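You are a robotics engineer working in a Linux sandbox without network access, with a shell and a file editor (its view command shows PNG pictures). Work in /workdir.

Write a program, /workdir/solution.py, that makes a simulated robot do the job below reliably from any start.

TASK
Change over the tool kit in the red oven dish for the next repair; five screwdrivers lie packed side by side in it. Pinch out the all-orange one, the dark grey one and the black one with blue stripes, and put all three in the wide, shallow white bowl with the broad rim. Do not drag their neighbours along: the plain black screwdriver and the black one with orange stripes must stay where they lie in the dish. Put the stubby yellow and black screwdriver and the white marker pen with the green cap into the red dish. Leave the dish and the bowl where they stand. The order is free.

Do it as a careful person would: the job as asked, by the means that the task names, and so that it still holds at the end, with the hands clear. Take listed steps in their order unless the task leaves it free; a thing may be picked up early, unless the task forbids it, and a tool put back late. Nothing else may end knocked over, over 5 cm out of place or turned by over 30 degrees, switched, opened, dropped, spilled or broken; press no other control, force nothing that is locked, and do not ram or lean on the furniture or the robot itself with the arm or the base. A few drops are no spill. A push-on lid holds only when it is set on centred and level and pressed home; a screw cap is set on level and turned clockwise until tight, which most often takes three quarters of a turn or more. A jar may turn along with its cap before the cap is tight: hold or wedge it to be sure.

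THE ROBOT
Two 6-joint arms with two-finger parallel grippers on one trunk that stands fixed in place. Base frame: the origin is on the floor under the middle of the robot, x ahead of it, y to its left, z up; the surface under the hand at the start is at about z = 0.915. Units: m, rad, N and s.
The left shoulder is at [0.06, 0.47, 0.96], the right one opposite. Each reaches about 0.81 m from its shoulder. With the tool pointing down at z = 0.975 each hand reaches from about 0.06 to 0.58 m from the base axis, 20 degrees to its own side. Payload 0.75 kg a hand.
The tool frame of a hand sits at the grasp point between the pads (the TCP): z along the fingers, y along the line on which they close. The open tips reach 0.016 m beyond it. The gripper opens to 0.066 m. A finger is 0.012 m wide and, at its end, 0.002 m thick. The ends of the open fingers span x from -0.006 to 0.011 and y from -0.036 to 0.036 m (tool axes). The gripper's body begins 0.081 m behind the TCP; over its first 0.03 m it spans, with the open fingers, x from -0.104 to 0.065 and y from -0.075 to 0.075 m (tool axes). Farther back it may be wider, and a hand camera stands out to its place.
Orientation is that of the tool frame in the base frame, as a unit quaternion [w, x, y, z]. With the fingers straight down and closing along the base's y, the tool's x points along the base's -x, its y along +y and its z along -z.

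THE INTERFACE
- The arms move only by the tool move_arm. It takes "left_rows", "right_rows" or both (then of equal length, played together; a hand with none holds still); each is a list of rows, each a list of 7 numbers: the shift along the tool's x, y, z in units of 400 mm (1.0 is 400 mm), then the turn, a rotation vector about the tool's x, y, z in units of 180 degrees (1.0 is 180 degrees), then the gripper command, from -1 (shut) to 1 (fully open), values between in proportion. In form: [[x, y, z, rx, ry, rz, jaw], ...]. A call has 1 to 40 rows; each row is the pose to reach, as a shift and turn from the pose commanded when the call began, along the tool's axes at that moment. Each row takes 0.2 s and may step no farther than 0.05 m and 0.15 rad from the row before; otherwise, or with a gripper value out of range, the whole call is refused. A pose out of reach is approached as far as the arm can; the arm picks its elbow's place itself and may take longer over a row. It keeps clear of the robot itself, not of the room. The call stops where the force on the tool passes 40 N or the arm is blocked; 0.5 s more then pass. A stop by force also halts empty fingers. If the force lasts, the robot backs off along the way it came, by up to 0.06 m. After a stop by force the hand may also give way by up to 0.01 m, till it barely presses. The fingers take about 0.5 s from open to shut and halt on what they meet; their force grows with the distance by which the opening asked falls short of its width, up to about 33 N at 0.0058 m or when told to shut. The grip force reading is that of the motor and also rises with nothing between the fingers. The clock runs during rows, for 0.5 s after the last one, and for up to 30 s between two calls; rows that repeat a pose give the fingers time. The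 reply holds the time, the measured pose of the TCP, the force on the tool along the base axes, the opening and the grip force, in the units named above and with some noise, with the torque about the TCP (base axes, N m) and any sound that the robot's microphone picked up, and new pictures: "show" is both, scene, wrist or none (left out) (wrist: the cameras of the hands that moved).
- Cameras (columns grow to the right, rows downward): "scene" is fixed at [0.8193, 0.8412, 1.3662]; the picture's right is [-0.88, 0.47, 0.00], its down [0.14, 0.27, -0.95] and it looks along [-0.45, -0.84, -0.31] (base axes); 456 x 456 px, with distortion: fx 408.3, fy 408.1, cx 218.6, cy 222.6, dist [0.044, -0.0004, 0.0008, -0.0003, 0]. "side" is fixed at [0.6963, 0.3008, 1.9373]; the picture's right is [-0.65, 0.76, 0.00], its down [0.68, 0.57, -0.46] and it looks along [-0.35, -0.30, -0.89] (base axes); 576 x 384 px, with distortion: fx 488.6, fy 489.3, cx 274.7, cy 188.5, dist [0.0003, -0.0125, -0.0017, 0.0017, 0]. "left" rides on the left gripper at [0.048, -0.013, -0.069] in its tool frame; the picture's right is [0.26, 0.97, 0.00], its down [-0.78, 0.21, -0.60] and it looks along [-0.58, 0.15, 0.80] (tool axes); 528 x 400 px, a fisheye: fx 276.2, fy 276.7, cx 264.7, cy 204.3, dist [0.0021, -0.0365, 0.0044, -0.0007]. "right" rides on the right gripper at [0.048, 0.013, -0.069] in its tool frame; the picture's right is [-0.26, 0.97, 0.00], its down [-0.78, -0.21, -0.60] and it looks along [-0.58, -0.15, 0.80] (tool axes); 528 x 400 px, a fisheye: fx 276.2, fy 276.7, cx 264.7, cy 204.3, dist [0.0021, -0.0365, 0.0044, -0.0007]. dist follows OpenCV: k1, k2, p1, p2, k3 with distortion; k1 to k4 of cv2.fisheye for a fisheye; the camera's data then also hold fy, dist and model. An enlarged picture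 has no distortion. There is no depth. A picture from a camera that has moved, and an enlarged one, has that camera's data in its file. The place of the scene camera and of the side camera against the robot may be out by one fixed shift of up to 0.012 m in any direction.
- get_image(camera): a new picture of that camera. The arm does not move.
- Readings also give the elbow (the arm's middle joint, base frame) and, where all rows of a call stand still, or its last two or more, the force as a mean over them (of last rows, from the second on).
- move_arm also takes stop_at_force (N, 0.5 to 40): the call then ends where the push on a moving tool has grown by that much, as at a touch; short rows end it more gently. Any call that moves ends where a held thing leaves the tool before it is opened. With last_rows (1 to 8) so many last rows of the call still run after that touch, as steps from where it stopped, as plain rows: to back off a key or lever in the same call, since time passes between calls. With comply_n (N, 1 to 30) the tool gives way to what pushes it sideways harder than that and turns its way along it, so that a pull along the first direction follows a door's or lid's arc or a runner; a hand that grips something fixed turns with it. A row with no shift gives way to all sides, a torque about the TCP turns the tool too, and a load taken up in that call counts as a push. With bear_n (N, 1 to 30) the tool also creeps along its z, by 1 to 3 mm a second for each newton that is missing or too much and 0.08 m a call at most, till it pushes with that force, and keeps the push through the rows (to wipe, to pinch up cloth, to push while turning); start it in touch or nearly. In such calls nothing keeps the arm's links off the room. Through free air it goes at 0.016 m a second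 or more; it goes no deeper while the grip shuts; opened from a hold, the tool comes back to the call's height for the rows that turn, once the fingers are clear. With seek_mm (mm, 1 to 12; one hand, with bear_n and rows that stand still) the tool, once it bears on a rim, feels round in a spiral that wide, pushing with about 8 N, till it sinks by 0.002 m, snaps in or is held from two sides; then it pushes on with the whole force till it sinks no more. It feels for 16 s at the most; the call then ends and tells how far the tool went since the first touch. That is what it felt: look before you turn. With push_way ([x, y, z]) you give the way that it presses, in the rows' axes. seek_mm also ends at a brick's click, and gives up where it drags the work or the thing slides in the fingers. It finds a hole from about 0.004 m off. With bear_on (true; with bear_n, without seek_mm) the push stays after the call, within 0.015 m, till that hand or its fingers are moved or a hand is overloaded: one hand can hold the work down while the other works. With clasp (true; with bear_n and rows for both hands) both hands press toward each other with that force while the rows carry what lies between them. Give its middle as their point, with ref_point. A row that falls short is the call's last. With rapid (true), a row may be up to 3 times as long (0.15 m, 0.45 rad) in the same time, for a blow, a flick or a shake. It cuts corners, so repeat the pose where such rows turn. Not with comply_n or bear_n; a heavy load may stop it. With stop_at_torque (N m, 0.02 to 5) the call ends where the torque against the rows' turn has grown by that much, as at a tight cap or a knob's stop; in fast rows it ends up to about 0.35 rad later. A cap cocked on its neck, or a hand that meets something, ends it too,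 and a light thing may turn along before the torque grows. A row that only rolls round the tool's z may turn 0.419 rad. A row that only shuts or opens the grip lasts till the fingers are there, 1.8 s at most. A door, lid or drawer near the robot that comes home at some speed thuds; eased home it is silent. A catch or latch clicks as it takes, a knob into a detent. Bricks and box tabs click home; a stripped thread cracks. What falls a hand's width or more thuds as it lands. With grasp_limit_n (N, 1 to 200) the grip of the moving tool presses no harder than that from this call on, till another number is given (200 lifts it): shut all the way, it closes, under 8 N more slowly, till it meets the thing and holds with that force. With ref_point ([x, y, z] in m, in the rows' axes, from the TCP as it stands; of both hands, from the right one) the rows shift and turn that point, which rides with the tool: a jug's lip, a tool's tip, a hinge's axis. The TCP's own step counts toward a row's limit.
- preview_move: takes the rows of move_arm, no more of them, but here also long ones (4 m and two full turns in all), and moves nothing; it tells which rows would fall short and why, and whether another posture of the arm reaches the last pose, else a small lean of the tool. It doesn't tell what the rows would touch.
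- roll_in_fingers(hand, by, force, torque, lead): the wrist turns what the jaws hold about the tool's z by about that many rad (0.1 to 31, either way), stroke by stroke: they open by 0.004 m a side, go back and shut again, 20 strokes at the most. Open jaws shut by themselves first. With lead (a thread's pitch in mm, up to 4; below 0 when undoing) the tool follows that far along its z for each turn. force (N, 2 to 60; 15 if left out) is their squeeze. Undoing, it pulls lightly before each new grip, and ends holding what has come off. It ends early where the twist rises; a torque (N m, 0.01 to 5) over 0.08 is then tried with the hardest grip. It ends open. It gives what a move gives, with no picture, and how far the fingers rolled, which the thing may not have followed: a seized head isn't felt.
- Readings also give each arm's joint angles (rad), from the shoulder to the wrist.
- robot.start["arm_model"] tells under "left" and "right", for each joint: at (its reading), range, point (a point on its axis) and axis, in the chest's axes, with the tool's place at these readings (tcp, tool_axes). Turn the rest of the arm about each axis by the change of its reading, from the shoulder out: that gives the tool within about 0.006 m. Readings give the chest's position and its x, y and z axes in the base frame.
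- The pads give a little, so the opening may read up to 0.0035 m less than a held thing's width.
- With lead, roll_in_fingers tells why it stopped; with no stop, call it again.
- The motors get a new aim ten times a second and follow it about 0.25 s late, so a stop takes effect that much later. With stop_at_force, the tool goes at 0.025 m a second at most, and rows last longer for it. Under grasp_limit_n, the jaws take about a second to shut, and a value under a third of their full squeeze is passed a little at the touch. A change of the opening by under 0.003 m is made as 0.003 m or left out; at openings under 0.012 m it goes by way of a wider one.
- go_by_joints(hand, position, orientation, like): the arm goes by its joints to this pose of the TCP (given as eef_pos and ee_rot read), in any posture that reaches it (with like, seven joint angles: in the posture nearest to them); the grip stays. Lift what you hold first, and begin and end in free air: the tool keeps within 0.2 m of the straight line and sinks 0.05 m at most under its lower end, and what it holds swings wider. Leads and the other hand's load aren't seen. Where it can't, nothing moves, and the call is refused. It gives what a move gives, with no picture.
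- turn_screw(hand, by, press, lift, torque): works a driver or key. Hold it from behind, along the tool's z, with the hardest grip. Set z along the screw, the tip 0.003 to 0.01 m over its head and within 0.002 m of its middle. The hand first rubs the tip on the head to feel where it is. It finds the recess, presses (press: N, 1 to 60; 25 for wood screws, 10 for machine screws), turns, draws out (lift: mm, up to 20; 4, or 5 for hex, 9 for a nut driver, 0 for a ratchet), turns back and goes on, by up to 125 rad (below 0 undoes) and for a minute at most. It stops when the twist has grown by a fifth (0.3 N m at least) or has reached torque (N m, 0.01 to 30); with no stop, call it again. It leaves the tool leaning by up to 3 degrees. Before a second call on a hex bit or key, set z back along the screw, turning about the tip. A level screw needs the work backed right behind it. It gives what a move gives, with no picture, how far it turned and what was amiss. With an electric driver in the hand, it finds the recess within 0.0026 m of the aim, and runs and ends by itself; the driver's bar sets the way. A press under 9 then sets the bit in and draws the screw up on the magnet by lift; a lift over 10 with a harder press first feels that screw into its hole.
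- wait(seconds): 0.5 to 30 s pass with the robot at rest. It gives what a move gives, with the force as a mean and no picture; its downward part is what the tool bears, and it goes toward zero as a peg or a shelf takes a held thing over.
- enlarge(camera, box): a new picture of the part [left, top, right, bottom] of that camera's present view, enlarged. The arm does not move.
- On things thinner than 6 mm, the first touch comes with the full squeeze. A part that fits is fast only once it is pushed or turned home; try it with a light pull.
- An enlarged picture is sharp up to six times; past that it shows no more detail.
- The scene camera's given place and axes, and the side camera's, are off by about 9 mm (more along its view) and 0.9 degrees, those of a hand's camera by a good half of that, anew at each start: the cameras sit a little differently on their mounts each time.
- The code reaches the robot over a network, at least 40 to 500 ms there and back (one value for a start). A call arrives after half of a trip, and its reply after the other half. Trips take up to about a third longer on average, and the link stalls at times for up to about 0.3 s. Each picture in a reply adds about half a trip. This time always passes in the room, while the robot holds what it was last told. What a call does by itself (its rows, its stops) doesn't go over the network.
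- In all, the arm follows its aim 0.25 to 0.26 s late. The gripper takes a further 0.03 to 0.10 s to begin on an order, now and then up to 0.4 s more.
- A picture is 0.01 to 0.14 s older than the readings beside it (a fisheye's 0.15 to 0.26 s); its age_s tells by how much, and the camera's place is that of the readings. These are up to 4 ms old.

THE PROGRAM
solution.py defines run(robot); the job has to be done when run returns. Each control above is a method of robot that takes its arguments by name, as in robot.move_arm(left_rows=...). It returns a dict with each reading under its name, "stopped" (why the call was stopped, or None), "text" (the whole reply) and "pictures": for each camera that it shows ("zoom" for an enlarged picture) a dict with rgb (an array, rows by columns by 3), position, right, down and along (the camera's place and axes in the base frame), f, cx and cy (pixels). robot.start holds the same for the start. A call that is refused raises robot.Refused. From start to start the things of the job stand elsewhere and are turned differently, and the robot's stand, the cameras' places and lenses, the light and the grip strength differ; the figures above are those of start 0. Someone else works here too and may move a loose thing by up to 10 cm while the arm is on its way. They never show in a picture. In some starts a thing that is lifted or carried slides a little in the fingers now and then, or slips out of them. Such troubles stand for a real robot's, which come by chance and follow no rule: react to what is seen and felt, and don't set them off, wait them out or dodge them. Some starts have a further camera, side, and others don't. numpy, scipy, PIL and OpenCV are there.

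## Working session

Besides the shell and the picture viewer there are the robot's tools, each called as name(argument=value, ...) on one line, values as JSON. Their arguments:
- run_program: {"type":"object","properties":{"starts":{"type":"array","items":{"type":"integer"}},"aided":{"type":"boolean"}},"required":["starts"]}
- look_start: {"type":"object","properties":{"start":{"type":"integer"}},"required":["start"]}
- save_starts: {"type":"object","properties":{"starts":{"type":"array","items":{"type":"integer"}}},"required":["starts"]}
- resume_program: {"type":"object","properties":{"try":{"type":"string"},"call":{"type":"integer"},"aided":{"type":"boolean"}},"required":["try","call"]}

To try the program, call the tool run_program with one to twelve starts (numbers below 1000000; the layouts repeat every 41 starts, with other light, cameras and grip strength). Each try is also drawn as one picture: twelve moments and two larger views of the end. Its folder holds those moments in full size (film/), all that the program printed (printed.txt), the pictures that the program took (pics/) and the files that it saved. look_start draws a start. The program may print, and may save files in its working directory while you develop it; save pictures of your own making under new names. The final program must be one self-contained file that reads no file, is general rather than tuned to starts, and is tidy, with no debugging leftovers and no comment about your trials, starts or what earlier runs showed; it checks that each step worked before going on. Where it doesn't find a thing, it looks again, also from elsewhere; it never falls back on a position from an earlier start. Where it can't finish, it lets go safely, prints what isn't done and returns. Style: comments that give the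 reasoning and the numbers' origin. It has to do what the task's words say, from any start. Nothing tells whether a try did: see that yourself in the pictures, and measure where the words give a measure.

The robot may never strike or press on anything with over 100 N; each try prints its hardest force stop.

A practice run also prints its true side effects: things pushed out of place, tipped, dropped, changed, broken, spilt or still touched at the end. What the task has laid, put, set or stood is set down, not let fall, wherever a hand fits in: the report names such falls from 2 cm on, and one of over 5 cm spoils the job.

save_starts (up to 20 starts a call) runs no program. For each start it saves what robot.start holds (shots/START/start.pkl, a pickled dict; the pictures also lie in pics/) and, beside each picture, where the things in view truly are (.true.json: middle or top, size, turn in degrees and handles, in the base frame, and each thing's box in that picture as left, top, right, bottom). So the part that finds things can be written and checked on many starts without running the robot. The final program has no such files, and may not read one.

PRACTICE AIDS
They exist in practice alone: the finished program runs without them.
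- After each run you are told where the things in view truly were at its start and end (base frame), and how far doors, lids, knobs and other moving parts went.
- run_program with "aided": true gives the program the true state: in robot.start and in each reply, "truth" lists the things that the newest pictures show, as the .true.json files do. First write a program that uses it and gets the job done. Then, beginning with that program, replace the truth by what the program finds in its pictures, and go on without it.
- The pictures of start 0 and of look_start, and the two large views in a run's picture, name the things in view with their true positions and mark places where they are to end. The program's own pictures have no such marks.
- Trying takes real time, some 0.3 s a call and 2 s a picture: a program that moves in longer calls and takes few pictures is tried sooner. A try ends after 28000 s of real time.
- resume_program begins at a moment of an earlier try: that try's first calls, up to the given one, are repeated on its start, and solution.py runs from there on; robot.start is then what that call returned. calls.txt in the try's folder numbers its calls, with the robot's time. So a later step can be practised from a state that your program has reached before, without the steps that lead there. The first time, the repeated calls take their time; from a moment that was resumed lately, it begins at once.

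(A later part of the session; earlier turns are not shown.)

```bash
cd /workdir && cat src/h_job.py
```

```text
# ----------------------------------------------------------------------------------------------
# The job
# ----------------------------------------------------------------------------------------------

CLEAR = DISH_RIM + 0.065        # the empty hand travels above this, well over all that is in play
ROUNDS = 3                      # of going through the list and then looking the work over
TRIES = 5                       # for each thing in each round


def backed_off(move, height, place=None):
    """Back along the fingers from a grasp or release up to this height, with a place in view."""
    place = move.position if place is None else (move.position + 2 * place) / 3
    way = max(0.105, (height - place[2]) / -move.axes[2, 2])
    return place - move.axes @ [-0.014, 0, way], move.axes


class Job:
    def __init__(self, robot):
        self.scene = Scene(robot)
        self.arms = self.scene.arms
        self.grasp = None       # the newest one
        self.shy = set()        # things that the hand could not see as it came for them

    @contextmanager
    def attempt(self):
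        """A setback ends the step within; what the hands hold is then brought up to date."""
        try:
            yield
        except Setback as setback:
            print(f"Setback: {setback}.")
            for arm in self.arms:
                arm.errand = None
                if arm.is_bereft():
                    self.unload(arm)

    def holder(self):
        return next((arm for arm in self.arms if arm.load), None)

    # Getting about

    def safe_height(self, arm):
        """A held thing may pivot in the fingers; even hanging down it must clear the dish's rim."""
        if not arm.load:
            return CLEAR
        ends = arm.hold.butt + np.outer([0, arm.load.length], arm.hold.axes[:, 0])
        return max(CLEAR, DISH_RIM + 0.01 + np.linalg.norm(ends, axis=1).max())

    def rise(self, arm):
        """Up to the height for travel, gently at first.  Only there do empty fingers open wide."""
        position, axes = arm.pose
        height = self.safe_height(arm) - position[2]
        if height > 0.05:
            arm.move(*arm.above(position, axes, 0.035), step=0.012)
        if height > 0.012:
            arm.move(*arm.above(position, axes, height))
        if not arm.load:
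            arm.jaw = FULL_OPENING

    def travel(self, arm, position, axes, within=0.04):
        """Through free air to this pose or one near it, with the other arm out of the way."""
        for other in self.arms:
            if other is not arm:
                self.park(other)
        self.rise(arm)
        position = np.r_[position[:2], max(position[2], self.safe_height(arm))]
        then = arm.errand and (arm.errand.position, arm.errand.axes)
        arm.move(*arm.eased(position, axes, 0.6, 0.08, then), 0.03 if arm.load else 0.045, within)

    def park(self, arm):
        """High on its own side, as the left hand is at the start."""
        position = np.array([0.28, 0.9 * arm.shoulder[1], TOP + 0.245])
        if np.linalg.norm(arm.pose[0] - position) > 0.08:
            self.rise(arm)
            arm.move(*arm.eased(position, DOWNWARD, 0.3, 0), 0.045, 0.05)

    # Looking

    def view(self, place, distance, arm=None, kinds=()):
        """Look at a place, with the nearer arm if none is given; seek these things and the lost."""
        scene = self.scene
        arm = arm or min(self.arms, key=lambda arm: np.linalg.norm(place - arm.shoulder)
                         + 0.3 * np.linalg.norm(place - arm.pose[0]))
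        arm.errand = None
        self.travel(arm, *arm.viewpoint(place, distance))
        view = scene.look(arm)
        scene.seek(view, scene.lost.union(kinds))

    def places_to_look(self, thing):
        """Places and distances: round where it should be, then wherever no view has been yet."""
        scene = self.scene
        last, dish = scene.place_of(thing), scene.place_of(DISH)
        if last is None and thing in TO_BOWL + TO_STAY:
            last = dish
        if last is not None:
            yield from ((last, 0.22), (last, 0.28))
            yield from ((last + 0.05 * way, 0.19) for way in direction(np.radians([180, 60, 300])))
        centre = next(place for place in (last, dish, CELLS.mean(0)) if place is not None)
        worth = np.exp(-np.linalg.norm(CELLS - centre, axis=1) / 0.2)
        # A view from 27 cm takes in some 15 cm round its place, so these overlap.
        places = [np.array([x, y, TOP + 0.015])
                  for x in (0.38, 0.58, 0.76) for y in np.linspace(-0.48, 0.48, 5)]
        while places:
            unseen = worth * (1.02 - scene.swept.get(thing, False))
            gains = [unseen[np.linalg.norm(CELLS - at, axis=1) < 0.15].sum() for at in places]
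            yield places.pop(np.argmax(gains)), 0.27

    def find(self, *wanted, arm=None):
        """Look from one place after another till none of these is lost."""
        for thing in wanted:
            places = self.places_to_look(thing)
            while thing in self.scene.lost:
                place = next(places, None)
                if place is None:
                    raise Missing(f"the {thing.name} was not found")
                self.view(*place, arm)

    # Moving one thing

    def spots(self, kind, source):
        """The relief round the thing's goal, and the ways to set it down there."""
        scene = self.scene
        relief = scene.relief(scene.place_of(GOALS[kind]), kind)
        if GOALS[kind] is DISH:
            return relief, dish_spots(relief, kind, scene.dish, source)
        first = not any(scene.is_home(other) for other in TO_BOWL)
        waiting = [scene.place_of(other) for other in TO_DISH
                   if other in scene.lies and not scene.is_home(other)]
        return relief, bowl_spots(relief, kind, scene.bowl, 0 if first else 0.03, waiting)

    def pick(self, kind):
        """Pinch the thing and lift it clear."""
        scene = self.scene
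        source = scene.place_of(kind)
        arm, grasp = best_transfer(self.arms, scene.relief(source, kind), kind, scene.lies[kind],
                                   *self.spots(kind, source))
        if arm is None:
            scene.lost.add(kind)
            raise Setback(f"the {kind.name} is out of reach")
        if not scene.is_oriented(arm):
            self.view((scene.place_of(DISH) + source) / 2, 0.27, arm)
        arm.errand = grasp
        self.travel(arm, *backed_off(grasp, CLEAR, source), 0.012)
        scene.seek(scene.look(arm), {kind})
        if kind not in scene.seen and kind not in self.shy:
            self.shy.add(kind)
            scene.lost.add(kind)
        grasp = self.aim_again(arm, kind, grasp)

        # A last look from 35 mm, where the hand's error is all but that of the grasp itself.
        arm.move(*arm.above(grasp.position, grasp.axes, 0.075), 0.02)
        arm.move(*arm.above(grasp.position, grasp.axes, 0.035), 0.015, 0.004)
        scene.look(arm)
        grasp = self.aim_again(arm, kind, grasp)
        over = arm.above(grasp.position, grasp.axes, 0.03)
        if np.linalg.norm((arm.pose[0] - over[0])[:2]) > 0.004:
            arm.move(*over, 0.01, 0.003)
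        scene.lost.add(kind)        # whatever happens now, it has to be seen again
        scene.taken = [other for other in scene.taken if other is not kind] + [kind]
        scene.touch(source)
        arm.move(grasp.position, grasp.axes, 0.01, 0.003)

        # The pads give by up to 3.5 mm, and the pinch may be a little off the planned place.
        arm.set_jaw(0)
        if not 0.7 * grasp.hold.width - 0.0025 < arm.opening < grasp.hold.width + 0.005:
            arm.set_jaw(max(grasp.opening, arm.opening + 0.006))
            arm.fail(f"the fingers missed the {kind.name}")
        arm.load, arm.hold, arm.errand, self.grasp = kind, grasp.hold, None, grasp
        scene.lost.discard(kind)
        lie = scene.lies.pop(kind)
        if scene.vessel_at(lie.at(kind.balance)) is None:
            shift = way_out(arm, scene.relief(source, kind), kind, lie)
            if shift.any():
                arm.move(arm.pose[0] + shift + 0.005 * UP, arm.pose[1], 0.008)
        self.rise(arm)

    def aim_again(self, arm, kind, grasp):
        """The same grasp on the thing as it has just been seen, with the fingers set for it."""
        scene = self.scene
        if kind in scene.lost:
            raise Setback(f"the {kind.name} is not seen where it was")
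        lie = scene.lies[kind]
        again = best_grasp(arm, scene.relief(lie.at(kind.balance), kind), grasp.hold, lie)
        if (np.linalg.norm(again.position - grasp.position) > 0.025 or again.cost > grasp.cost + 40
                or np.linalg.norm(rotvec(again.axes @ grasp.axes.T)) > 0.6):
            raise Setback(f"the {kind.name} has moved")
        arm.errand, arm.jaw = again, again.opening
        return again

    def plan_release(self, arm, planned=None):
        kind = arm.load
        self.find(GOALS[kind], arm=arm)
        relief, spots = self.spots(kind, self.grasp.position)
        arm.errand = release = best_release(arm, relief, arm.hold, spots, planned)
        if not np.isfinite(release.cost):
            raise Setback(f"the {GOALS[kind].name} is out of reach")
        return release

    def place(self, arm):
        """Set the held thing down at its goal, and see where it has come to rest."""
        scene, kind, release = self.scene, arm.load, self.plan_release(arm)
        for again in range(3):
            self.travel(arm, *backed_off(release, self.safe_height(arm)), 0.015)
            # The thing may have slid in the fingers, and the goal may have been moved meanwhile.
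            arm.hold = PATTERNS[kind].in_fingers(scene.look(arm), arm.pose, arm.hold)
            unsure = not again and GOALS[kind] not in scene.seen
            if unsure:
                scene.lost.add(GOALS[kind])
            planned, release = release, self.plan_release(arm, release)
            if (not unsure and np.linalg.norm(rotvec(release.axes @ planned.axes.T)) < 0.3
                    and np.linalg.norm(release.position - planned.position) < 0.04):
                break
        self.set_down(arm, release)
        self.view(scene.place_of(GOALS[kind]), 0.19, arm, {kind})

    def set_down(self, arm, release):
        arm.move(*arm.above(release.position, release.axes, 0.075), 0.02)
        arm.move(*arm.above(release.position, release.axes, 0.03), 0.015, 0.006)
        arm.move(release.position, release.axes, 0.008, 0.008)
        self.let_go(arm, release.opening)

    def let_go(self, arm, opening):
        self.unload(arm)
        arm.set_jaw(opening)
        self.rise(arm)

    def unload(self, arm):
        """The thing leaves the hand here, and is lost till it is seen again."""
        kind, arm.load, arm.errand = arm.load, None, None
        lie = arm.hold.lie(*arm.pose)
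        if arm.pose[0][2] > DISH_RIM + 0.03:
            lie = Lie(np.r_[lie.butt[:2], TOP + 0.02], direction(heading_of(lie.axis)))
        self.scene.lies[kind] = lie
        self.scene.lost.add(kind)
        self.scene.touch(self.scene.place_of(kind))

    def put_back(self, arm):
        """What cannot be delivered goes back where it lay, or else straight down till it rests."""
        with self.attempt():
            self.travel(arm, *backed_off(self.grasp, self.safe_height(arm)))
            self.set_down(arm, self.grasp)
        if arm.load:
            with self.attempt():
                arm.move(np.r_[arm.pose[0][:2], self.grasp.position[2]], arm.pose[1], 0.008)
        if arm.load:
            with self.attempt():
                self.let_go(arm, self.grasp.opening)

    def transfer(self, kind):
        """Take one thing to its goal, trying anew from wherever a setback leaves it."""
        for _ in range(TRIES):
            with self.attempt():
                if not self.holder():
                    try:
                        self.find(DISH, BOWL, kind)
                    except Missing:
                        return
                    if self.scene.is_home(kind):
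                        return
                    self.pick(kind)
                self.place(self.holder())
        if self.holder():
            self.put_back(self.holder())

    # The whole

    def work(self):
        scene = self.scene
        # The whole row must be known before the fingers go into it.
        for _ in range(2):
            with self.attempt():
                self.find(DISH, *TO_BOWL, *TO_STAY)
        for kind in TO_DISH:
            with self.attempt():
                self.find(kind)
        staying = {kind: scene.in_dish(kind) for kind in TO_STAY if kind in scene.lies}
        for _ in range(ROUNDS):
            for kind in TO_BOWL + TO_DISH:
                self.transfer(kind)
            for vessel in (DISH, BOWL):
                if scene.place_of(vessel) is not None:
                    with self.attempt():
                        self.view(scene.place_of(vessel), 0.22)
            if all(scene.is_home(kind) for kind in TO_BOWL + TO_DISH):
                break
        for arm in self.arms:
            with self.attempt():
                self.park(arm)
        self.report(staying)

    def report(self, staying):
        scene = self.scene
        for kind in TO_BOWL + TO_DISH:
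            if not scene.is_home(kind):
                print(f"Not done: the {kind.name} is not seen in the {GOALS[kind].name}.")
        for kind, before in staying.items():
            change = scene.in_dish(kind) - before
            if np.linalg.norm(change[:2]) > 0.05 or abs(wrap(change[2])) > np.radians(30):
                print(f"Amiss: the {kind.name} does not lie where it lay.")


def run(robot):
    Job(robot).work()
```

```bash
cd /workdir && cat src/e_plan.py
```

```text
# ----------------------------------------------------------------------------------------------
# Planning: where the hand fits, and where a thing comes to rest
# ----------------------------------------------------------------------------------------------

def surface(dish, bowl, things, xy, thinner=0.0):
    """Height at these places of the top, the dish, the bowl, or a thing that lies there."""
    # The dish's wall leans out by 12 mm and is 4 mm thick; a handle juts 29 mm from each end.
    xy, out = xy[..., :2], outside_rim(dish, xy)
    along, across = np.moveaxis(np.abs(in_dish_axes(dish, xy)), -1, 0)
    handle = (along < DISH_HALF[0] + 0.029) & (across < 0.068)
    wall = np.interp(out, [-0.018, -0.011, 0], [DISH_FLOOR, DISH_FLOOR + 0.007, DISH_RIM])
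    well = np.interp(np.linalg.norm(xy - bowl, axis=-1), *BOWL_PROFILE, right=TOP)
    height = np.maximum(np.where((out < 0.004) | handle, wall, TOP), well)
    for kind, lie in things.items():
        flat, offset = lie.axis[:2], xy - lie.butt[:2]
        station = offset @ flat / max(flat @ flat, 0.05)
        radius = np.maximum(kind.radius(station) - thinner, 0)
        rise = radius ** 2 - (offset @ unit(flat[::-1] * [1, -1])) ** 2
        crest = lie.butt[2] + station * lie.axis[2] + np.sqrt(np.abs(rise))
        covered = (rise > 0) & (station > 0) & (station < kind.length)
        height = np.where(covered, np.maximum(height, crest), height)
    return height


def floor_under(height_at, kind, middle, heading, count, degrees, spare=0.0):
    """Stations counted from the centre of mass at middle, and the lowest the axis can be at each.

    The underside is probed at so many stations, and at these angles from straight down.
    """
    station, angle = np.linspace(0, kind.length, count), np.radians(degrees)
    ahead, radius = station - kind.balance, kind.radius(station)[:, None]
    along, aside = (direction(heading + a)[:, None, None] for a in (0, np.pi / 2))
    points = (middle[:, None, None] + ahead[:, None, None] * along
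              + ((radius + spare) * np.sin(angle))[..., None] * aside)
    return ahead, (height_at(points) + radius * np.cos(angle)).max(-1)


def level_at(ahead, floor, slope):
    """Height of the centre of mass at which a thing, lowered at this slope, first touches.

    ahead are stations counted from that centre, floor the lowest that the axis can be at each.
    """
    return (floor - np.multiply.outer(np.tan(slope), ahead)).max(-1)


def settle(ahead, floor):
    """The slope at which the centre of mass gets lowest, and its height then."""
    slopes = np.radians(np.arange(-24, 25, 2))
    levels = np.stack([level_at(ahead, floor, slope) for slope in slopes], -1)
    return slopes[levels.argmin(-1)], levels.min(-1)


class Relief:
    """The height of all that is known to stand on the top, in a square round some place."""
    CELL = 0.001
    HALF = 0.27
    MARGINS = (-3, 0, 2, 4, 7, 11, 16)      # mm

    def __init__(self, centre, height_at):
        self.corner = centre[:2] - self.HALF
        line = np.arange(0, 2 * self.HALF, self.CELL)
        xy = self.corner + np.stack(np.meshgrid(line, line, indexing="ij"), -1)
        self.height = height_at(xy).astype(np.float32)
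        self.grown = []
        for margin in self.MARGINS:
            disc = cv2.getStructuringElement(cv2.MORPH_ELLIPSE, (2 * abs(margin) + 1,) * 2)
            outer, spread = (np.maximum, cv2.dilate) if margin > 0 else (np.minimum, cv2.erode)
            self.grown.append(outer(self.height + margin * 0.001, spread(self.height, disc)))

    def cells(self, points):
        index = np.clip(np.rint((points[..., :2] - self.corner) / self.CELL).astype(int),
                        0, len(self.height) - 1)
        return index[..., 0], index[..., 1]

    def height_at(self, points):
        return self.height[self.cells(points)]

    def room(self, points):
        """How many of the margins each point keeps; 0 if it is deep inside something."""
        cells = self.cells(points)
        return sum(points[..., 2] > grown[cells] for grown in self.grown)


FINGER_SKIN = np.concatenate([FINGER[:4] + share * (FINGER[4:] - FINGER[:4])
                              for share in (0, 0.12, 0.25, 0.4, 0.6, 0.8, 1)])
FINGER_SKIN = np.concatenate([FINGER_SKIN, (FINGER_SKIN[1::4] + FINGER_SKIN[3::4]) / 2])


def crowding(relief, position, axes, opening):
    """Cost of how near the hand comes to other things in each pose.

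    The fingertips are placed to about 2 mm; farther back the hand's unknown lean adds to that.
    """
    cost = 0
    for points, prices in ((fingers(FINGER_SKIN, opening), (70, 18, 5, 1, 0, 0, 0, 0)),
                           (fingers(KNUCKLE, opening), (200, 90, 30, 12, 5, 2, 0.5, 0)),
                           (HAND, (300, 120, 60, 25, 10, 4, 1, 0))):
        placed = position[:, None] + points @ axes.swapaxes(1, 2)
        price = np.array(prices)[relief.room(placed)]
        cost = cost + price.max(1) + price.mean(1)
    return cost


def strain_cost(arm, position, axes):
    """Cost of how hard each pose is for the arm; one like a pose that has failed is shunned."""
    strain = np.maximum(arm.strain(position, axes), arm.strain(position + 0.015 * UP, axes))
    cost = np.where(strain < 1, 10 * strain ** 2, np.inf)
    for snag in arm.snags:
        cost += 12 * ((np.linalg.norm(position - snag.position, axis=1) < 0.03)
                      & (np.linalg.norm(rotvec(axes @ snag.axes.T), axis=1) < 0.3))
    return cost


def thing_axes(heading, slope, roll):
    """Axes whose x is the thing's axis and whose z is up, rolled about the thing."""
    return euler("ZYX", heading, -slope, roll)


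@dataclass
class Hold:
    """A thing in the fingers: its axes (see thing_axes) and its butt, in the tool's axes."""
    axes: np.ndarray
    butt: np.ndarray
    width: float        # of the thing between the pads

    def tool_pose(self, butt, axes):
        tool = axes @ self.axes.T
        return butt - tool @ self.butt, tool

    def lie(self, position, axes):
        return Lie(position + axes @ self.butt, axes @ self.axes[:, 0])

    def gap(self, kind, points):
        """Least distance from the thing's surface to these points (tool axes)."""
        q = (points - self.butt) @ self.axes
        beyond = q[:, 0] - np.clip(q[:, 0], 0, kind.length)
        aside = np.hypot(q[:, 1], q[:, 2]) - kind.radius(q[:, 0])
        return np.where(beyond == 0, aside, np.hypot(beyond, np.maximum(aside, 0))).min()


def make_hold(kind, station, pitch, flipped, share):
    """The fingers lean toward the butt by pitch; the camera is over the tip unless flipped."""
    tool = euler("YZ", pitch, np.pi * (not flipped)) @ DOWNWARD
    # At its full share the axis is pinched 9 mm above the fingertips, or as deep as leaves them
    # 2.5 mm over the floor.  A screwdriver rests on its collar, so its shaft is a quarter lower.
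    height = max(kind.radii) * (1 if kind.radius(station) > 0.005 else 0.78)
    depth = min(0.009, (height - 0.0025 - 0.005 * abs(np.sin(pitch))) / np.cos(pitch))
    pinch = np.array([PADS[0], 0, 0.016 - share * depth])
    width = 2 * kind.radius(station + np.array([-0.008, 0, 0.008])).max()
    return Hold(tool.T, pinch - station * tool.T[:, 0], width)


@dataclass
class Spots:
    """Ways to set a thing down: where its butt is and its axes at the release, with a cost."""
    butt: np.ndarray
    axes: np.ndarray
    cost: np.ndarray


def spots_from(relief, kind, middle, heading, cost, spare, keep=260):
    """Let the thing settle at each place, and list releases at and near that resting pose."""
    probes = (relief.height_at, kind, middle, heading, 36, [-80, -55, -28, 0, 28, 55, 80])
    ahead, floor = floor_under(*probes)
    slope, level = settle(ahead, floor)
    wide = floor_under(*probes, spare)[1]
    cost = cost + 1000 * (level - level.min()) + 200 * (level_at(ahead, wide, slope) - level)
    best = np.argsort(cost)[:keep]
    i, tip, lift, roll = grid(best, np.radians([-15, -10, -5, 0, 5]), [0.002, 0.008],
                              np.radians(np.arange(-30, 31, 10)))
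    release = level_at(ahead, floor[i], slope[i] + tip) + lift
    axes = thing_axes(heading[i], slope[i] + tip, roll)
    butt = np.c_[middle[i, :2], release] - kind.balance * axes[:, :, 0]
    sink = release - level[i]
    return Spots(butt, axes, cost[i] + 250 * sink + 15000 * sink ** 2 + 3 * roll ** 2)


def bowl_spots(relief, kind, bowl, aside, waiting):
    """The handle goes down into the well, as far across as leaves least of the shaft outside.

    The hand needs 9 cm round the places of the things that are waiting to be fetched from the top,
    so the shaft should not jut out toward them.
    """
    heading, back, side = grid(np.radians(np.arange(0, 360, 10)), np.arange(0.02, 0.061, 0.01),
                               np.arange(-0.04, 0.041, 0.01))
    middle = (np.r_[bowl, 0] + (kind.balance - back)[:, None] * direction(heading)
              + side[:, None] * direction(heading + np.pi / 2))
    tip = middle + (kind.length - kind.balance) * direction(heading)
    cost = 100 * (0.06 - back) + 100 * np.abs(np.abs(side) - aside)
    for place in waiting:
        cost += 30 * ramp(np.linalg.norm((tip - place)[:, :2], axis=1), 0.09, 0.04)
    return spots_from(relief, kind, middle, heading, cost, 0.002, keep=1000)


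def dish_spots(relief, kind, dish, source):
    """Flat on the dish's floor, in the half nearer the source; the other is for the next thing."""
    heading, along, across = grid(dish[2] + np.radians(np.arange(0, 360, 15)),
                                  np.arange(-0.11, 0.111, 0.02), np.arange(-0.075, 0.076, 0.0125))
    middle = (np.r_[dish[:2], 0] + along[:, None] * direction(dish[2])
              + across[:, None] * direction(dish[2] + np.pi / 2))
    cost = 40 * np.abs(along - 0.06 * np.sign(in_dish_axes(dish, source)[0]))
    return spots_from(relief, kind, middle, heading, cost, 0.016, keep=400)


@dataclass
class Move:
    """A pose of the tool at which it takes a thing or lets go of it, with the fingers this open."""
    cost: float
    position: np.ndarray = None
    axes: np.ndarray = None
    opening: float = None
    hold: Hold = None


def best_release(arm, relief, hold, spots, planned=None):
    """The cheapest of the spots for this hold; a release that was planned before is kept to."""
    position, axes = hold.tool_pose(spots.butt, spots.axes)
    span = np.linalg.norm(position - arm.hand * axes[:, :, 2] - arm.shoulder, axis=1)
    near = np.flatnonzero(span < arm.upper + arm.fore + 0.01)
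    if not len(near):
        return Move(np.inf)
    cost = spots.cost[near] + strain_cost(arm, position[near], axes[near])
    if planned:
        cost += (5 * np.linalg.norm(rotvec(axes[near] @ planned.axes.T), axis=1)
                 + 30 * np.linalg.norm(position[near] - planned.position, axis=1))
    order = np.argsort(cost)[:1500]
    near, opening = near[order], hold.width + 0.012
    cost = cost[order] + crowding(relief, position[near], axes[near], opening)
    best = near[cost.argmin()]
    return Move(cost.min(), position[best], axes[best], opening, hold)


def best_grasp(arm, relief, hold, lie):
    """The cheapest roll about the thing, and opening, with which to take it in this hold."""
    roll, spare = grid(np.radians(np.arange(-36, 37, 6)), [0.010, 0.006, 0.003, 0.001])
    position, axes = hold.tool_pose(
        lie.butt, thing_axes(heading_of(lie.axis), np.arcsin(lie.axis[2]), roll))
    opening = hold.width + 2 * spare
    cost = (np.interp(spare, [0.001, 0.003, 0.006, 0.010], [12, 6, 1.5, 0]) + 8 * roll ** 2
            + strain_cost(arm, position, axes))
    # The camera sees the pads 30 degrees off the fingers; at a flat angle it measures less well.
    cost += 14 * ramp(np.arccos(-axes[:, 2] @ direction(np.pi, np.radians(60))), 0.65, 1.2)
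    if np.isfinite(cost.min()):
        cost = cost + crowding(relief, position, axes, opening)
    best = cost.argmin()
    return Move(cost[best], position[best], axes[best], opening[best], hold)


def way_out(arm, relief, kind, lie):
    """The shift that brings a thing just pinched on the top out from under a rim or a handle."""
    heading, way = grid(np.arange(16) * np.pi / 8, np.arange(0, 0.07, 0.006))
    shift = way[:, None] * direction(heading)
    station, side = grid(np.linspace(0, kind.length, 30), [-1, 0, 1])
    over = lie.at(station) + np.outer(side * kind.radius(station), np.cross(UP, lie.axis))
    over[:, 2] = TOP + 0.03         # lower than anything juts out
    caught = (relief.room(over + shift[:, None]) < 4).any(1)
    if not caught[0]:
        return shift[0]
    position, axes = arm.pose[0] + shift, np.tile(arm.pose[1], (len(shift), 1, 1))
    return shift[(100 * caught + 500 * way + strain_cost(arm, position, axes)
                  + crowding(relief, position + 0.005 * UP, axes, arm.opening)).argmin()]


def grasps(arm, relief, kind, lie):
    """The best grasp for each way to hold the thing."""
    for station, price in kind.grips:
        for pitch, flipped in zip(*grid(np.radians(np.arange(-45, 46, 5)), [False, True])):
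            options = []
            for share, shallow in ((1, 0), (0.6, 4)):
                hold = make_hold(kind, station, pitch, flipped, share)
                # Only the pads may touch the thing: not the camera, nor a finger's flank.
                # That must still be so if they come down 5 mm nearer to the handle than planned.
                amiss = make_hold(kind, station - 0.005, pitch, flipped, share)
                if (hold.gap(kind, HAND) > 0.010
                        and amiss.gap(kind, fingers(FINGER_SKIN, amiss.width)) > -0.001):
                    options.append(best_grasp(arm, relief, hold, lie))
                    options[-1].cost += price + shallow + 3 * pitch ** 2
            if options:
                yield min(options, key=lambda move: move.cost)


def best_transfer(arms, source, kind, lie, goal, spots):
    """The arm and grasp that cost least with their release; source and goal are Reliefs."""
    least, best = np.inf, (None, None)
    if len(spots.cost):
        options = [(grasp, arm) for arm in arms for grasp in grasps(arm, source, kind, lie)]
        for grasp, arm in sorted(options, key=lambda option: option[0].cost):
            if grasp.cost + spots.cost.min() >= least:
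                break
            cost = grasp.cost + best_release(arm, goal, grasp.hold, spots).cost
            if cost < least:
                least, best = cost, (arm, grasp)
    return best
```

```bash
cd /workdir && cat src/d_arm.py
```

```text
# ----------------------------------------------------------------------------------------------
# The arms
# ----------------------------------------------------------------------------------------------

FULL_OPENING = 0.066
# Half the dead band (rad) that friction leaves in each joint, shoulder to wrist; measured by
# reversing one joint at a time, and taken a little low so that feeding it forward cannot overshoot.
DEAD_BAND = np.array([0.003, 0.016, 0.007, 0.005, 0.004, 0.004])
TOOL_IN_FLANGE = np.array([[0.0, 0, 1], [0, 1, 0], [-1, 0, 0]])


class Setback(Exception):
    """A step has not worked."""


class Missing(Setback):
    """Something was sought everywhere in vain."""


class Arm:
    """One arm with its gripper.  Its poses are true ones: the reading plus what pictures add."""

    def __init__(self, robot, side):
        self.robot, self.side = robot, side
        model = robot.start["arm_model"][side]
        points = np.array(model["point"])
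        self.shoulder = points[1] + robot.start["chest position"]
        self.upper, self.fore, self.hand = np.linalg.norm(
            [points[3] - points[1], points[5] - points[3], model["tcp"] - points[5]], axis=1)
        self.error = np.zeros(6)        # true pose less the reading: turn about the TCP, shift
        self.mount = np.zeros(6)        # the same for the camera on the hand, in the tool's axes
        self.jaw = FULL_OPENING
        self.load = self.hold = None    # the kind of thing in the fingers, and how they hold it
        self.errand = None              # the grasp or release that it is on its way to
        self.snags = []                 # those that it has failed at
        self.take(robot.start)
        self.aim = self.read            # what was last commanded; rows count from it
        self.play = np.zeros(6)         # where each joint is in its dead band, -1 to 1

    def take(self, reply):
        w, x, y, z = reply[self.side + "_ee_rot"]
        self.read = (np.array(reply[self.side + "_eef_pos"]),
                     Rotation.from_quat([x, y, z, w]).as_matrix())
        self.opening = reply[self.side + "_opening"]
        self.reply = reply

    @property
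    def pose(self):
        return self.read[0] + self.error[3:], turn(self.error[:3]) @ self.read[1]

    def as_read(self, position, axes):
        return position - self.error[3:], turn(-self.error[:3]) @ axes

    def camera(self, picture, mount=None):
        """The camera of a picture just taken, in the tool's axes."""
        mount = self.mount if mount is None else mount
        position, axes = self.read
        u, _, v = np.linalg.svd(np.stack([picture[k] for k in ("right", "down", "along")], 1))
        return Camera(picture, axes.T @ (picture["position"] - position) + mount[3:],
                      turn(mount[:3]) @ axes.T @ u @ v)

    def find_mount(self, picture):
        """Measure how the camera sits on the hand, from the outlines of the black fingers."""
        dark = -np.minimum(picture["rgb"].max(2), 140).astype(np.float32)
        for reaches in ((30, 20, 12), (6, 4, 3)):
            outline = finger_outline(self.camera(picture), self.opening)
            # The description gives the camera's errors as about 0.5 degrees and 5 mm in all.
            self.mount = fit_outline(
                lambda x: [self.camera(picture, x).project(points) for points in outline], dark, 20,
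                self.mount, np.zeros(6), np.diag(np.repeat([0.006, 0.004], 3) ** 2), reaches)[0]

    def joints(self, position, axes):
        """Heading and rise of the upper arm, bend of the elbow, and the wrist's three angles."""
        wrist = position - self.hand * axes[..., 2] - self.shoulder
        heading = heading_of(wrist)
        span = (wrist ** 2).sum(-1) - self.upper ** 2 - self.fore ** 2
        bend = np.arccos(np.clip(span / (2 * self.upper * self.fore), -1, 1))
        rise = (np.arctan2(wrist[..., 2], np.hypot(wrist[..., 0], wrist[..., 1]))
                + np.arctan2(self.fore * np.sin(bend), self.upper + self.fore * np.cos(bend)))
        rest = euler("ZY", heading, bend - rise).swapaxes(-1, -2) @ axes @ TOOL_IN_FLANGE.T
        return np.stack([heading, rise, bend, np.arctan2(rest[..., 1, 0], -rest[..., 2, 0]),
                         np.arccos(np.clip(rest[..., 0, 0], -1, 1)),
                         np.arctan2(rest[..., 0, 1], rest[..., 0, 2])], -1)

    def pose_at(self, joints):
        heading, rise, bend, *wrist = joints.T
        axes = euler("ZY", heading, bend - rise) @ euler("XYX", *wrist) @ TOOL_IN_FLANGE
        return (self.shoulder + self.upper * direction(heading, rise)
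                + self.fore * direction(heading, rise - bend) + self.hand * axes[..., 2]), axes

    def strain(self, position, axes):
        """0 for an easy pose, 1 at the limit of the arm, more beyond it."""
        _, _, bend, twist, pitch, roll = self.joints(*self.as_read(position, axes)).T
        # With the elbow bent by under 0.25 rad the arm is within 5 mm of being stretched out, and
        # below about 0.6 rad the joints' friction alone can read as 40 N and stop a move.
        # The wrist's pitch ends at 2.2 rad, its rolls at 3.05; at a pitch of 0 it flips over.
        return np.max([(0.85 - bend) / 0.6, (pitch - 1.85) / 0.27, (0.6 - pitch) / 0.3,
                       (np.abs(roll) - 2.6) / 0.33, (np.abs(twist) - 1.5) / 0.6, 0 * bend], axis=0)

    def eased(self, position, axes, lean, back, beside=None):
        """The nearest easy pose; the fingers may lean outward and the hand may be drawn in.

        If the hand is to go straight between it and the pose beside, it may be as hard as that,
        and the wrist must not have to swing round on the way.
        """
        outward = direction(heading_of(position - self.shoulder))
        lean, back = grid(np.linspace(0, lean, 15), np.linspace(0, back, 15))
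        position = position - np.outer(back, outward)
        axes = turn(np.outer(lean, np.cross(outward, UP))) @ axes
        cost, allowed = lean + 8 * back, 0.4
        if beside:
            allowed = max(allowed, self.strain(*beside))
            change = self.joints(position, axes) - self.joints(*beside)
            cost += 100 * (np.abs(change[:, 5]) > 2)
        best = (cost + 30 * np.maximum(self.strain(position, axes) - allowed, 0)).argmin()
        return position[best], axes[best]

    def above(self, position, axes, height):
        """The pose that much higher.  Among things the hand rises steeply and keeps its lean."""
        return self.eased(position + height * UP, axes, 5 * max(height - 0.035, 0), 0.6 * height,
                          (position, axes))

    def send(self, positions, axes, **options):
        """Command these poses, in rows within the robot's limits.  False if it stopped the call."""
        positions = np.r_[[self.aim[0]], positions]
        turns = Rotation.from_matrix(np.r_[[self.aim[1]], axes])
        count = np.maximum(np.linalg.norm(np.diff(positions, axis=0), axis=1) / 0.048,
                           (turns[:-1].inv() * turns[1:]).magnitude() / 0.14).astype(int) + 1
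        due, rows = np.r_[0, count.cumsum()], np.arange(1, count.sum() + 1)
        positions = interp1d(due, positions, axis=0)(rows)
        axes = Slerp(due, turns)(rows).as_matrix()
        for first in range(0, len(positions), 20):      # 20 rows turn by well under half a turn
            p, r = positions[first:first + 20], axes[first:first + 20]
            rows = np.c_[(p - self.aim[0]) @ self.aim[1] / 0.4, rotvec(self.aim[1].T @ r) / np.pi,
                         np.full(len(p), 2 * self.jaw / FULL_OPENING - 1)]
            try:
                self.take(self.robot.move_arm(**{self.side + "_rows": rows.tolist()}, **options))
            except self.robot.Refused as refusal:
                self.fail(f"a move was refused: {refusal}")
            self.aim = p[-1], r[-1]
            # A joint trails its command by 0.06 rad at most; beyond that, the row fell short.
            lag = np.abs(self.joints(*self.aim) - self.joints(*self.read)).max()
            if self.reply["stopped"] or lag > 0.09:
                self.aim, self.play = self.read, np.zeros(6)
            if self.is_bereft():
                raise Setback(f"the {self.load.name} slipped out")
            if self.reply["stopped"]:
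                return False
        return True

    def fail(self, why):
        if self.errand:
            self.snags.append(self.errand)
        raise Setback(why)

    def is_bereft(self):
        """Whether the fingers have closed up where they should hold something."""
        return self.load is not None and self.opening < 0.001

    def swing(self, position, axes, step, feed):
        """Go to a pose (as read) with all joints turning evenly, which keeps them in their ranges.

        Over some centimetres that is a straight line; a long way is kept from sagging.  Where a
        joint reverses, its dead band is taken up too.
        """
        before = self.joints(*self.read)
        change, lag = self.joints(position, axes) - before, self.joints(*self.aim) - before
        distance = np.linalg.norm(position - self.read[0])
        rows = int(max(distance / step, np.abs(change).max() / 0.11)) + 1
        way, leans = self.pose_at(before + np.outer(np.arange(1, rows + 1) / rows, change))
        way[:, 2] = np.maximum(way[:, 2], min(self.read[0][2], position[2]))
        play, aims = self.play, []
        for joints in self.joints(way, leans):
            play = np.clip(play + (joints - before) / 0.002, -1, 1)
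            aims.append(joints + lag + feed * DEAD_BAND * (play - self.play))
            before = joints
        self.play = play
        return self.send(*self.pose_at(np.array(aims)))

    def move(self, position, axes, step=0.03, within=0.03):
        """Go to a true pose, in rows of this step, and correct till the reading is that near it."""
        miss = np.inf
        for feed in (1, 0.8, 0.5, 0.3):
            # Friction alone can stop a move by force; unlike a thing, it lets the next one get on.
            whole = self.swing(*self.as_read(position, axes), step, feed)
            before, off = miss, self.pose[0] - position
            miss = np.linalg.norm(off)
            if miss < (within if whole else 0.012):
                return
            # Where a correction gains nothing, another would only press harder on what is below.
            if miss > max(0.8 * before, before - 0.01) and (miss > 0.012 or off[2] > 0.7 * miss):
                break
        if miss > max(within, 0.012):
            self.fail(f"the {self.side} hand did not get to its place")

    def set_jaw(self, opening):
        # Friction alone reads as up to 10 N.  With more, the hand bears on something: it eases off
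        # by less than the joints' dead band, so that the fingers do not scrape.
        if self.reply[self.side + "_force"][2] > 12:
            self.send(self.aim[0][None] + 0.003 * UP, self.aim[1][None])
        self.jaw = float(np.clip(opening, 0, FULL_OPENING))
        for _ in range(3):      # a stop by force halts the fingers too
            if self.send(self.aim[0][None], self.aim[1][None]):
                break

    def viewpoint(self, place, distance):
        """The pose that shows a place from that far, as upright as the arm's reach allows.

        The middle of the camera's free view, above the fingertips, is 8 degrees off the fingers.
        """
        lean = np.radians(np.arange(0, 56, 5))
        axes = euler("ZY", heading_of(place - self.shoulder), -lean) @ DOWNWARD
        position = place - axes @ [-0.14 * distance, 0, distance]
        best = (4 * self.strain(position, axes) ** 2 + lean).argmin()
        return position[best], axes[best]
```

```bash
cd /workdir && cat tools/ev6.py; echo ------; cat /tmp/worst.py; echo ------; cat /tmp/dbg.py; echo -----; cat tools/plan_test.py; echo ----; cat tools/sub.py; cat tools/build.sh; nproc
```

```text
# replay logged runs through the present Scene (tracking and search); errors against the truth
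exec(open('/workdir/tools/lib.py').read())
if os.environ.get('PATCH'): exec(open(os.environ['PATCH']).read())
from multiprocessing import Pool
cv2.setNumThreads(1)
INV={v:k for k,v in SHORT.items()}
def one(d):
    L=pickle.load(open(d+'/log.pkl','rb')); S=Scene(FakeRobot(L[0][2])); out=[]; held=None; t0=time.process_time()
    for s in pickle.load(open(d+'/snap.pkl','rb')):
        if s['i']==0: continue
        A=S.arms[s['side']=='right']; r=L[s['i']][2]; A.take(r); A.load=INV.get(s['load']); A.hold=s['load'] and Hold(*s['hold']); extra=set()
        if held and held is not A.load:
            if SHORT[held] in s['lies']: S.lies[held]=Lie(*s['lies'][SHORT[held]])
            S.lost.add(held); extra={held}
        if A.load and A.load is not held:
            S.lies.pop(A.load,None); S.lost.discard(A.load); S.taken=[k for k in S.taken if k is not A.load]+[A.load]
        held=A.load
        v=S.study(A,r['pictures'][A.side])
        if not held and A.read[0][2]>1.02: S.seek(v,(S.lost|extra))
        dt,b,Lt=from_truth(s['truth'].values()); dd=S.dish.copy(); dd[2]=dt[2]+wrap(2*(dd[2]-dt[2]))/2
        for k in S.lies:
            if k not in Lt or [n for n in TRUE if TRUE[n] is k][0] not in s['now']: continue
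            q=Lt[k].at(k.length/2); p=S.lies[k].at(k.length/2)
            inb=b is not None and np.linalg.norm(q[:2]-b)<.1
            e=np.r_[(p[:2]-S.bowl)-(q[:2]-b) if inb else in_dish_axes(dd,p)-in_dish_axes(dt,q),(p-q)[2]]*1e3
            out.append((d[5:],s['i'],SHORT[k],'bowl' if inb else 'dish' if outside_rim(dt,q)<0 else 'top',k in S.seen,k in S.lost,e,np.degrees(wrap(heading_of(S.lies[k].axis)-heading_of(Lt[k].axis))),k in S.across))
    return out,[SHORT.get(k) for k in S.lost],time.process_time()-t0
if __name__=='__main__':
    ds=[os.path.dirname(f) for pre in sys.argv[1:] for f in sorted(glob.glob(f'runs/{pre}*/snap.pkl'))]
    with Pool(2) as p: O=p.map(one,ds,1)
    R=sum([o[0] for o in O],[]); pickle.dump(R,open('/tmp/R6.pkl','wb'))
    print('lost at end',[(d[5:],o[1]) for d,o in zip(ds,O) if o[1]],'cpu %.1f'%np.mean([o[2] for o in O]))
    for where,names in (('bowl',['blue']),('bowl',['grey']),('bowl',['orange']),('dish',['blue','grey','orange','black','strip']),('dish',['stubby','pen']),('top',['stubby','pen'])):
        r=[x for x in R if x[3]==where and x[2] in names]; E=np.array([x[6] for x in r if x[4]]); h=np.linalg.norm(E[:,:2],axis=1)
        print(where,names[0],'seen',len(E),'lost',sum(x[5] for x in r),'across',sum(x[8] for x in r),'xy 50/90/98/max',np.percentile(h,[50,90,98,100]).round(1),'z',np.percentile(E[:,2],[2,10,50,90,98]).round(1),'flips',sum(abs(x[7])>25 for x in r if x[4]))
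------
import pickle,numpy as np
R=pickle.load(open('/tmp/R6.pkl','rb'))
from collections import defaultdict
D=defaultdict(list)
for x in R:
    if x[4] and (np.linalg.norm(x[6][:2])>13 or abs(x[7])>25): D[x[0][4:],x[2],x[3]].append('%d%s%d'%(x[1],str(x[6].round().astype(int).tolist()).replace(' ',''),x[7]))
for k,v in D.items(): print(*k,' '.join(v[:5]))
------
exec(open('/workdir/tools/ev6.py').read().split("if __name__")[0])
run,call,name=sys.argv[1],int(sys.argv[2]),sys.argv[3]
L=load(run); K=INV[name]; cur=[0]; st=Scene.study
class Done(Exception): pass
def study(S,A,p):
    i=[j for j,l in enumerate(L) if l[2].get('time_s')==A.reply['time_s']][0]; cur[:]=[i,S]
    if i>call: raise Done
    return st(S,A,p)
Scene.study=study
me=Pattern.measure; ims=[]
def measure(P,view,support,lie):
    out=me(P,view,support,lie)
    if cur[0]==call and P.kind is K and len(ims)<3:
        lie=P.refine(view,lie,.003); point=lie.at(P.middle); sight=point-view.camera.position
        H=TOP+np.arange(.015,.06,.003); height,heading=grid(H,heading_of(lie.axis)+np.radians(np.arange(-12,13,1.5)))
        b,a,rise=P.resting(view,support,point+np.outer((height-point[2])/sight[2],sight),heading)
        sc=P.score(view,b,a).reshape(len(H),-1); j=sc.argmax(1); ii=np.arange(len(H))
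        if not ims: print('h',(H*1e3).round()); print('score',sc[ii,j].round(2)); print('rise',(rise.reshape(len(H),-1)[ii,j]*1e3).round()); print('slope',np.degrees(np.arcsin(a[:,2])).reshape(len(H),-1)[ii,j].round())
        print('->',out.at(P.middle),P.score(view,out.butt[None],out.axis[None]))
        pic=dict(rgb=view.in_tool.picture['rgb'].copy()); pic['rgb'][np.isnan(view.veil)]//=2
        ims.append(crop(pic,view.camera,K,[out],400))
    return out
Pattern.measure=measure
try: one('runs/'+run)
except Done: pass
print([(t['name'][:12],t['centre'],t.get('tilt')) for t in L[call][2]['truth'] if t['name'] in TRUE or 'bowl' in t['name']][:4], cur[1].bowl)
cv2.imwrite('view/a.png',np.hstack(ims))
-----
exec(open('/workdir/tools/lib.py').read())
from summ import things
for s in map(int,sys.argv[1:]):
    r=FakeRobot(pickle.load(open(f'shots/{s}/start.pkl','rb'))); arms=[Arm(r,h) for h in ('left','right')]
    dish,bowl,L=from_truth(things(s).values())
    for kind in (BLUE,GREY,ORANGE,STUBBY,PEN):
        t0=time.time(); lie=L.pop(kind); rel=Relief(lie.at(kind.balance),partial(surface,dish,bowl,L))
        tob=kind in (BLUE,GREY,ORANGE); goal=Relief(bowl if tob else dish,partial(surface,dish,bowl,L))
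        sp=bowl_spots(goal,kind,bowl,0 if kind is BLUE else 0.03) if tob else dish_spots(goal,kind,dish,lie.butt)
        a,g=best_transfer(arms,rel,kind,lie,goal,sp)
        if a is None: print(s,kind.name,'NONE'); continue
        rl=best_release(a,goal,g.hold,sp)
        h=g.hold; e=h.lie(rl.position,rl.axes); ref=np.r_[bowl if tob else dish[:2],0]
        a_,f_=floor_under(goal.height_at,kind,e.at(kind.balance)[None],heading_of(e.axis)[None],36,[-80,-55,-28,0,28,55,80]); sl=np.radians(np.arange(-24,25,1)); lv=np.array([level_at(a_,f_,x)[0] for x in sl]); sink=e.at(kind.balance)[2]-lv.min(); d=direction(heading_of(e.axis),sl[lv.argmin()]); L[kind]=Lie(np.r_[e.at(kind.balance)[:2],lv.min()]-kind.balance*d,d)
        print('%d %-6s %s g %.1f st %.3f ax %s op %.3f lean %d b %.2f| r %.1f lean %d b %.2f head %d slope %d com %s mid %.3f sink %.3f t %.1f'%(s,SHORT[kind],a.side[0],g.cost,-(h.butt@h.axes[:,0]),h.axes[::2,0].round(2),g.opening,np.degrees(np.arccos(-g.axes[2,2])),a.joints(g.position,g.axes)[2],rl.cost,np.degrees(np.arccos(-rl.axes[2,2])),a.joints(rl.position,rl.axes)[2],np.degrees(heading_of(e.axis)),np.degrees(np.arcsin(e.axis[2])),(e.at(kind.balance)-ref).round(3),np.linalg.norm((e.at(kind.length/2)-ref)[:2]),sink,time.time()-t0))
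----
def sub(p, pairs):
    s=open(p).read()
    for a,b in pairs:
        if isinstance(a,tuple): a=s[s.index(a[0]):s.index(a[1],s.index(a[0]))]
        assert s.count(a)==1,(p,a,s.count(a))
        s=s.replace(a,b)
    open(p,'w').write(s)
#!/bin/sh
# build.sh [extra dev files...] : src/*.py (+ extras) -> solution.py
cd /workdir && cat src/*.py "$@" | python -c "
import sys; open('solution.py','w').write(sys.stdin.read().rstrip()+'\n')"
python -m py_compile solution.py && wc -l solution.py
2
```

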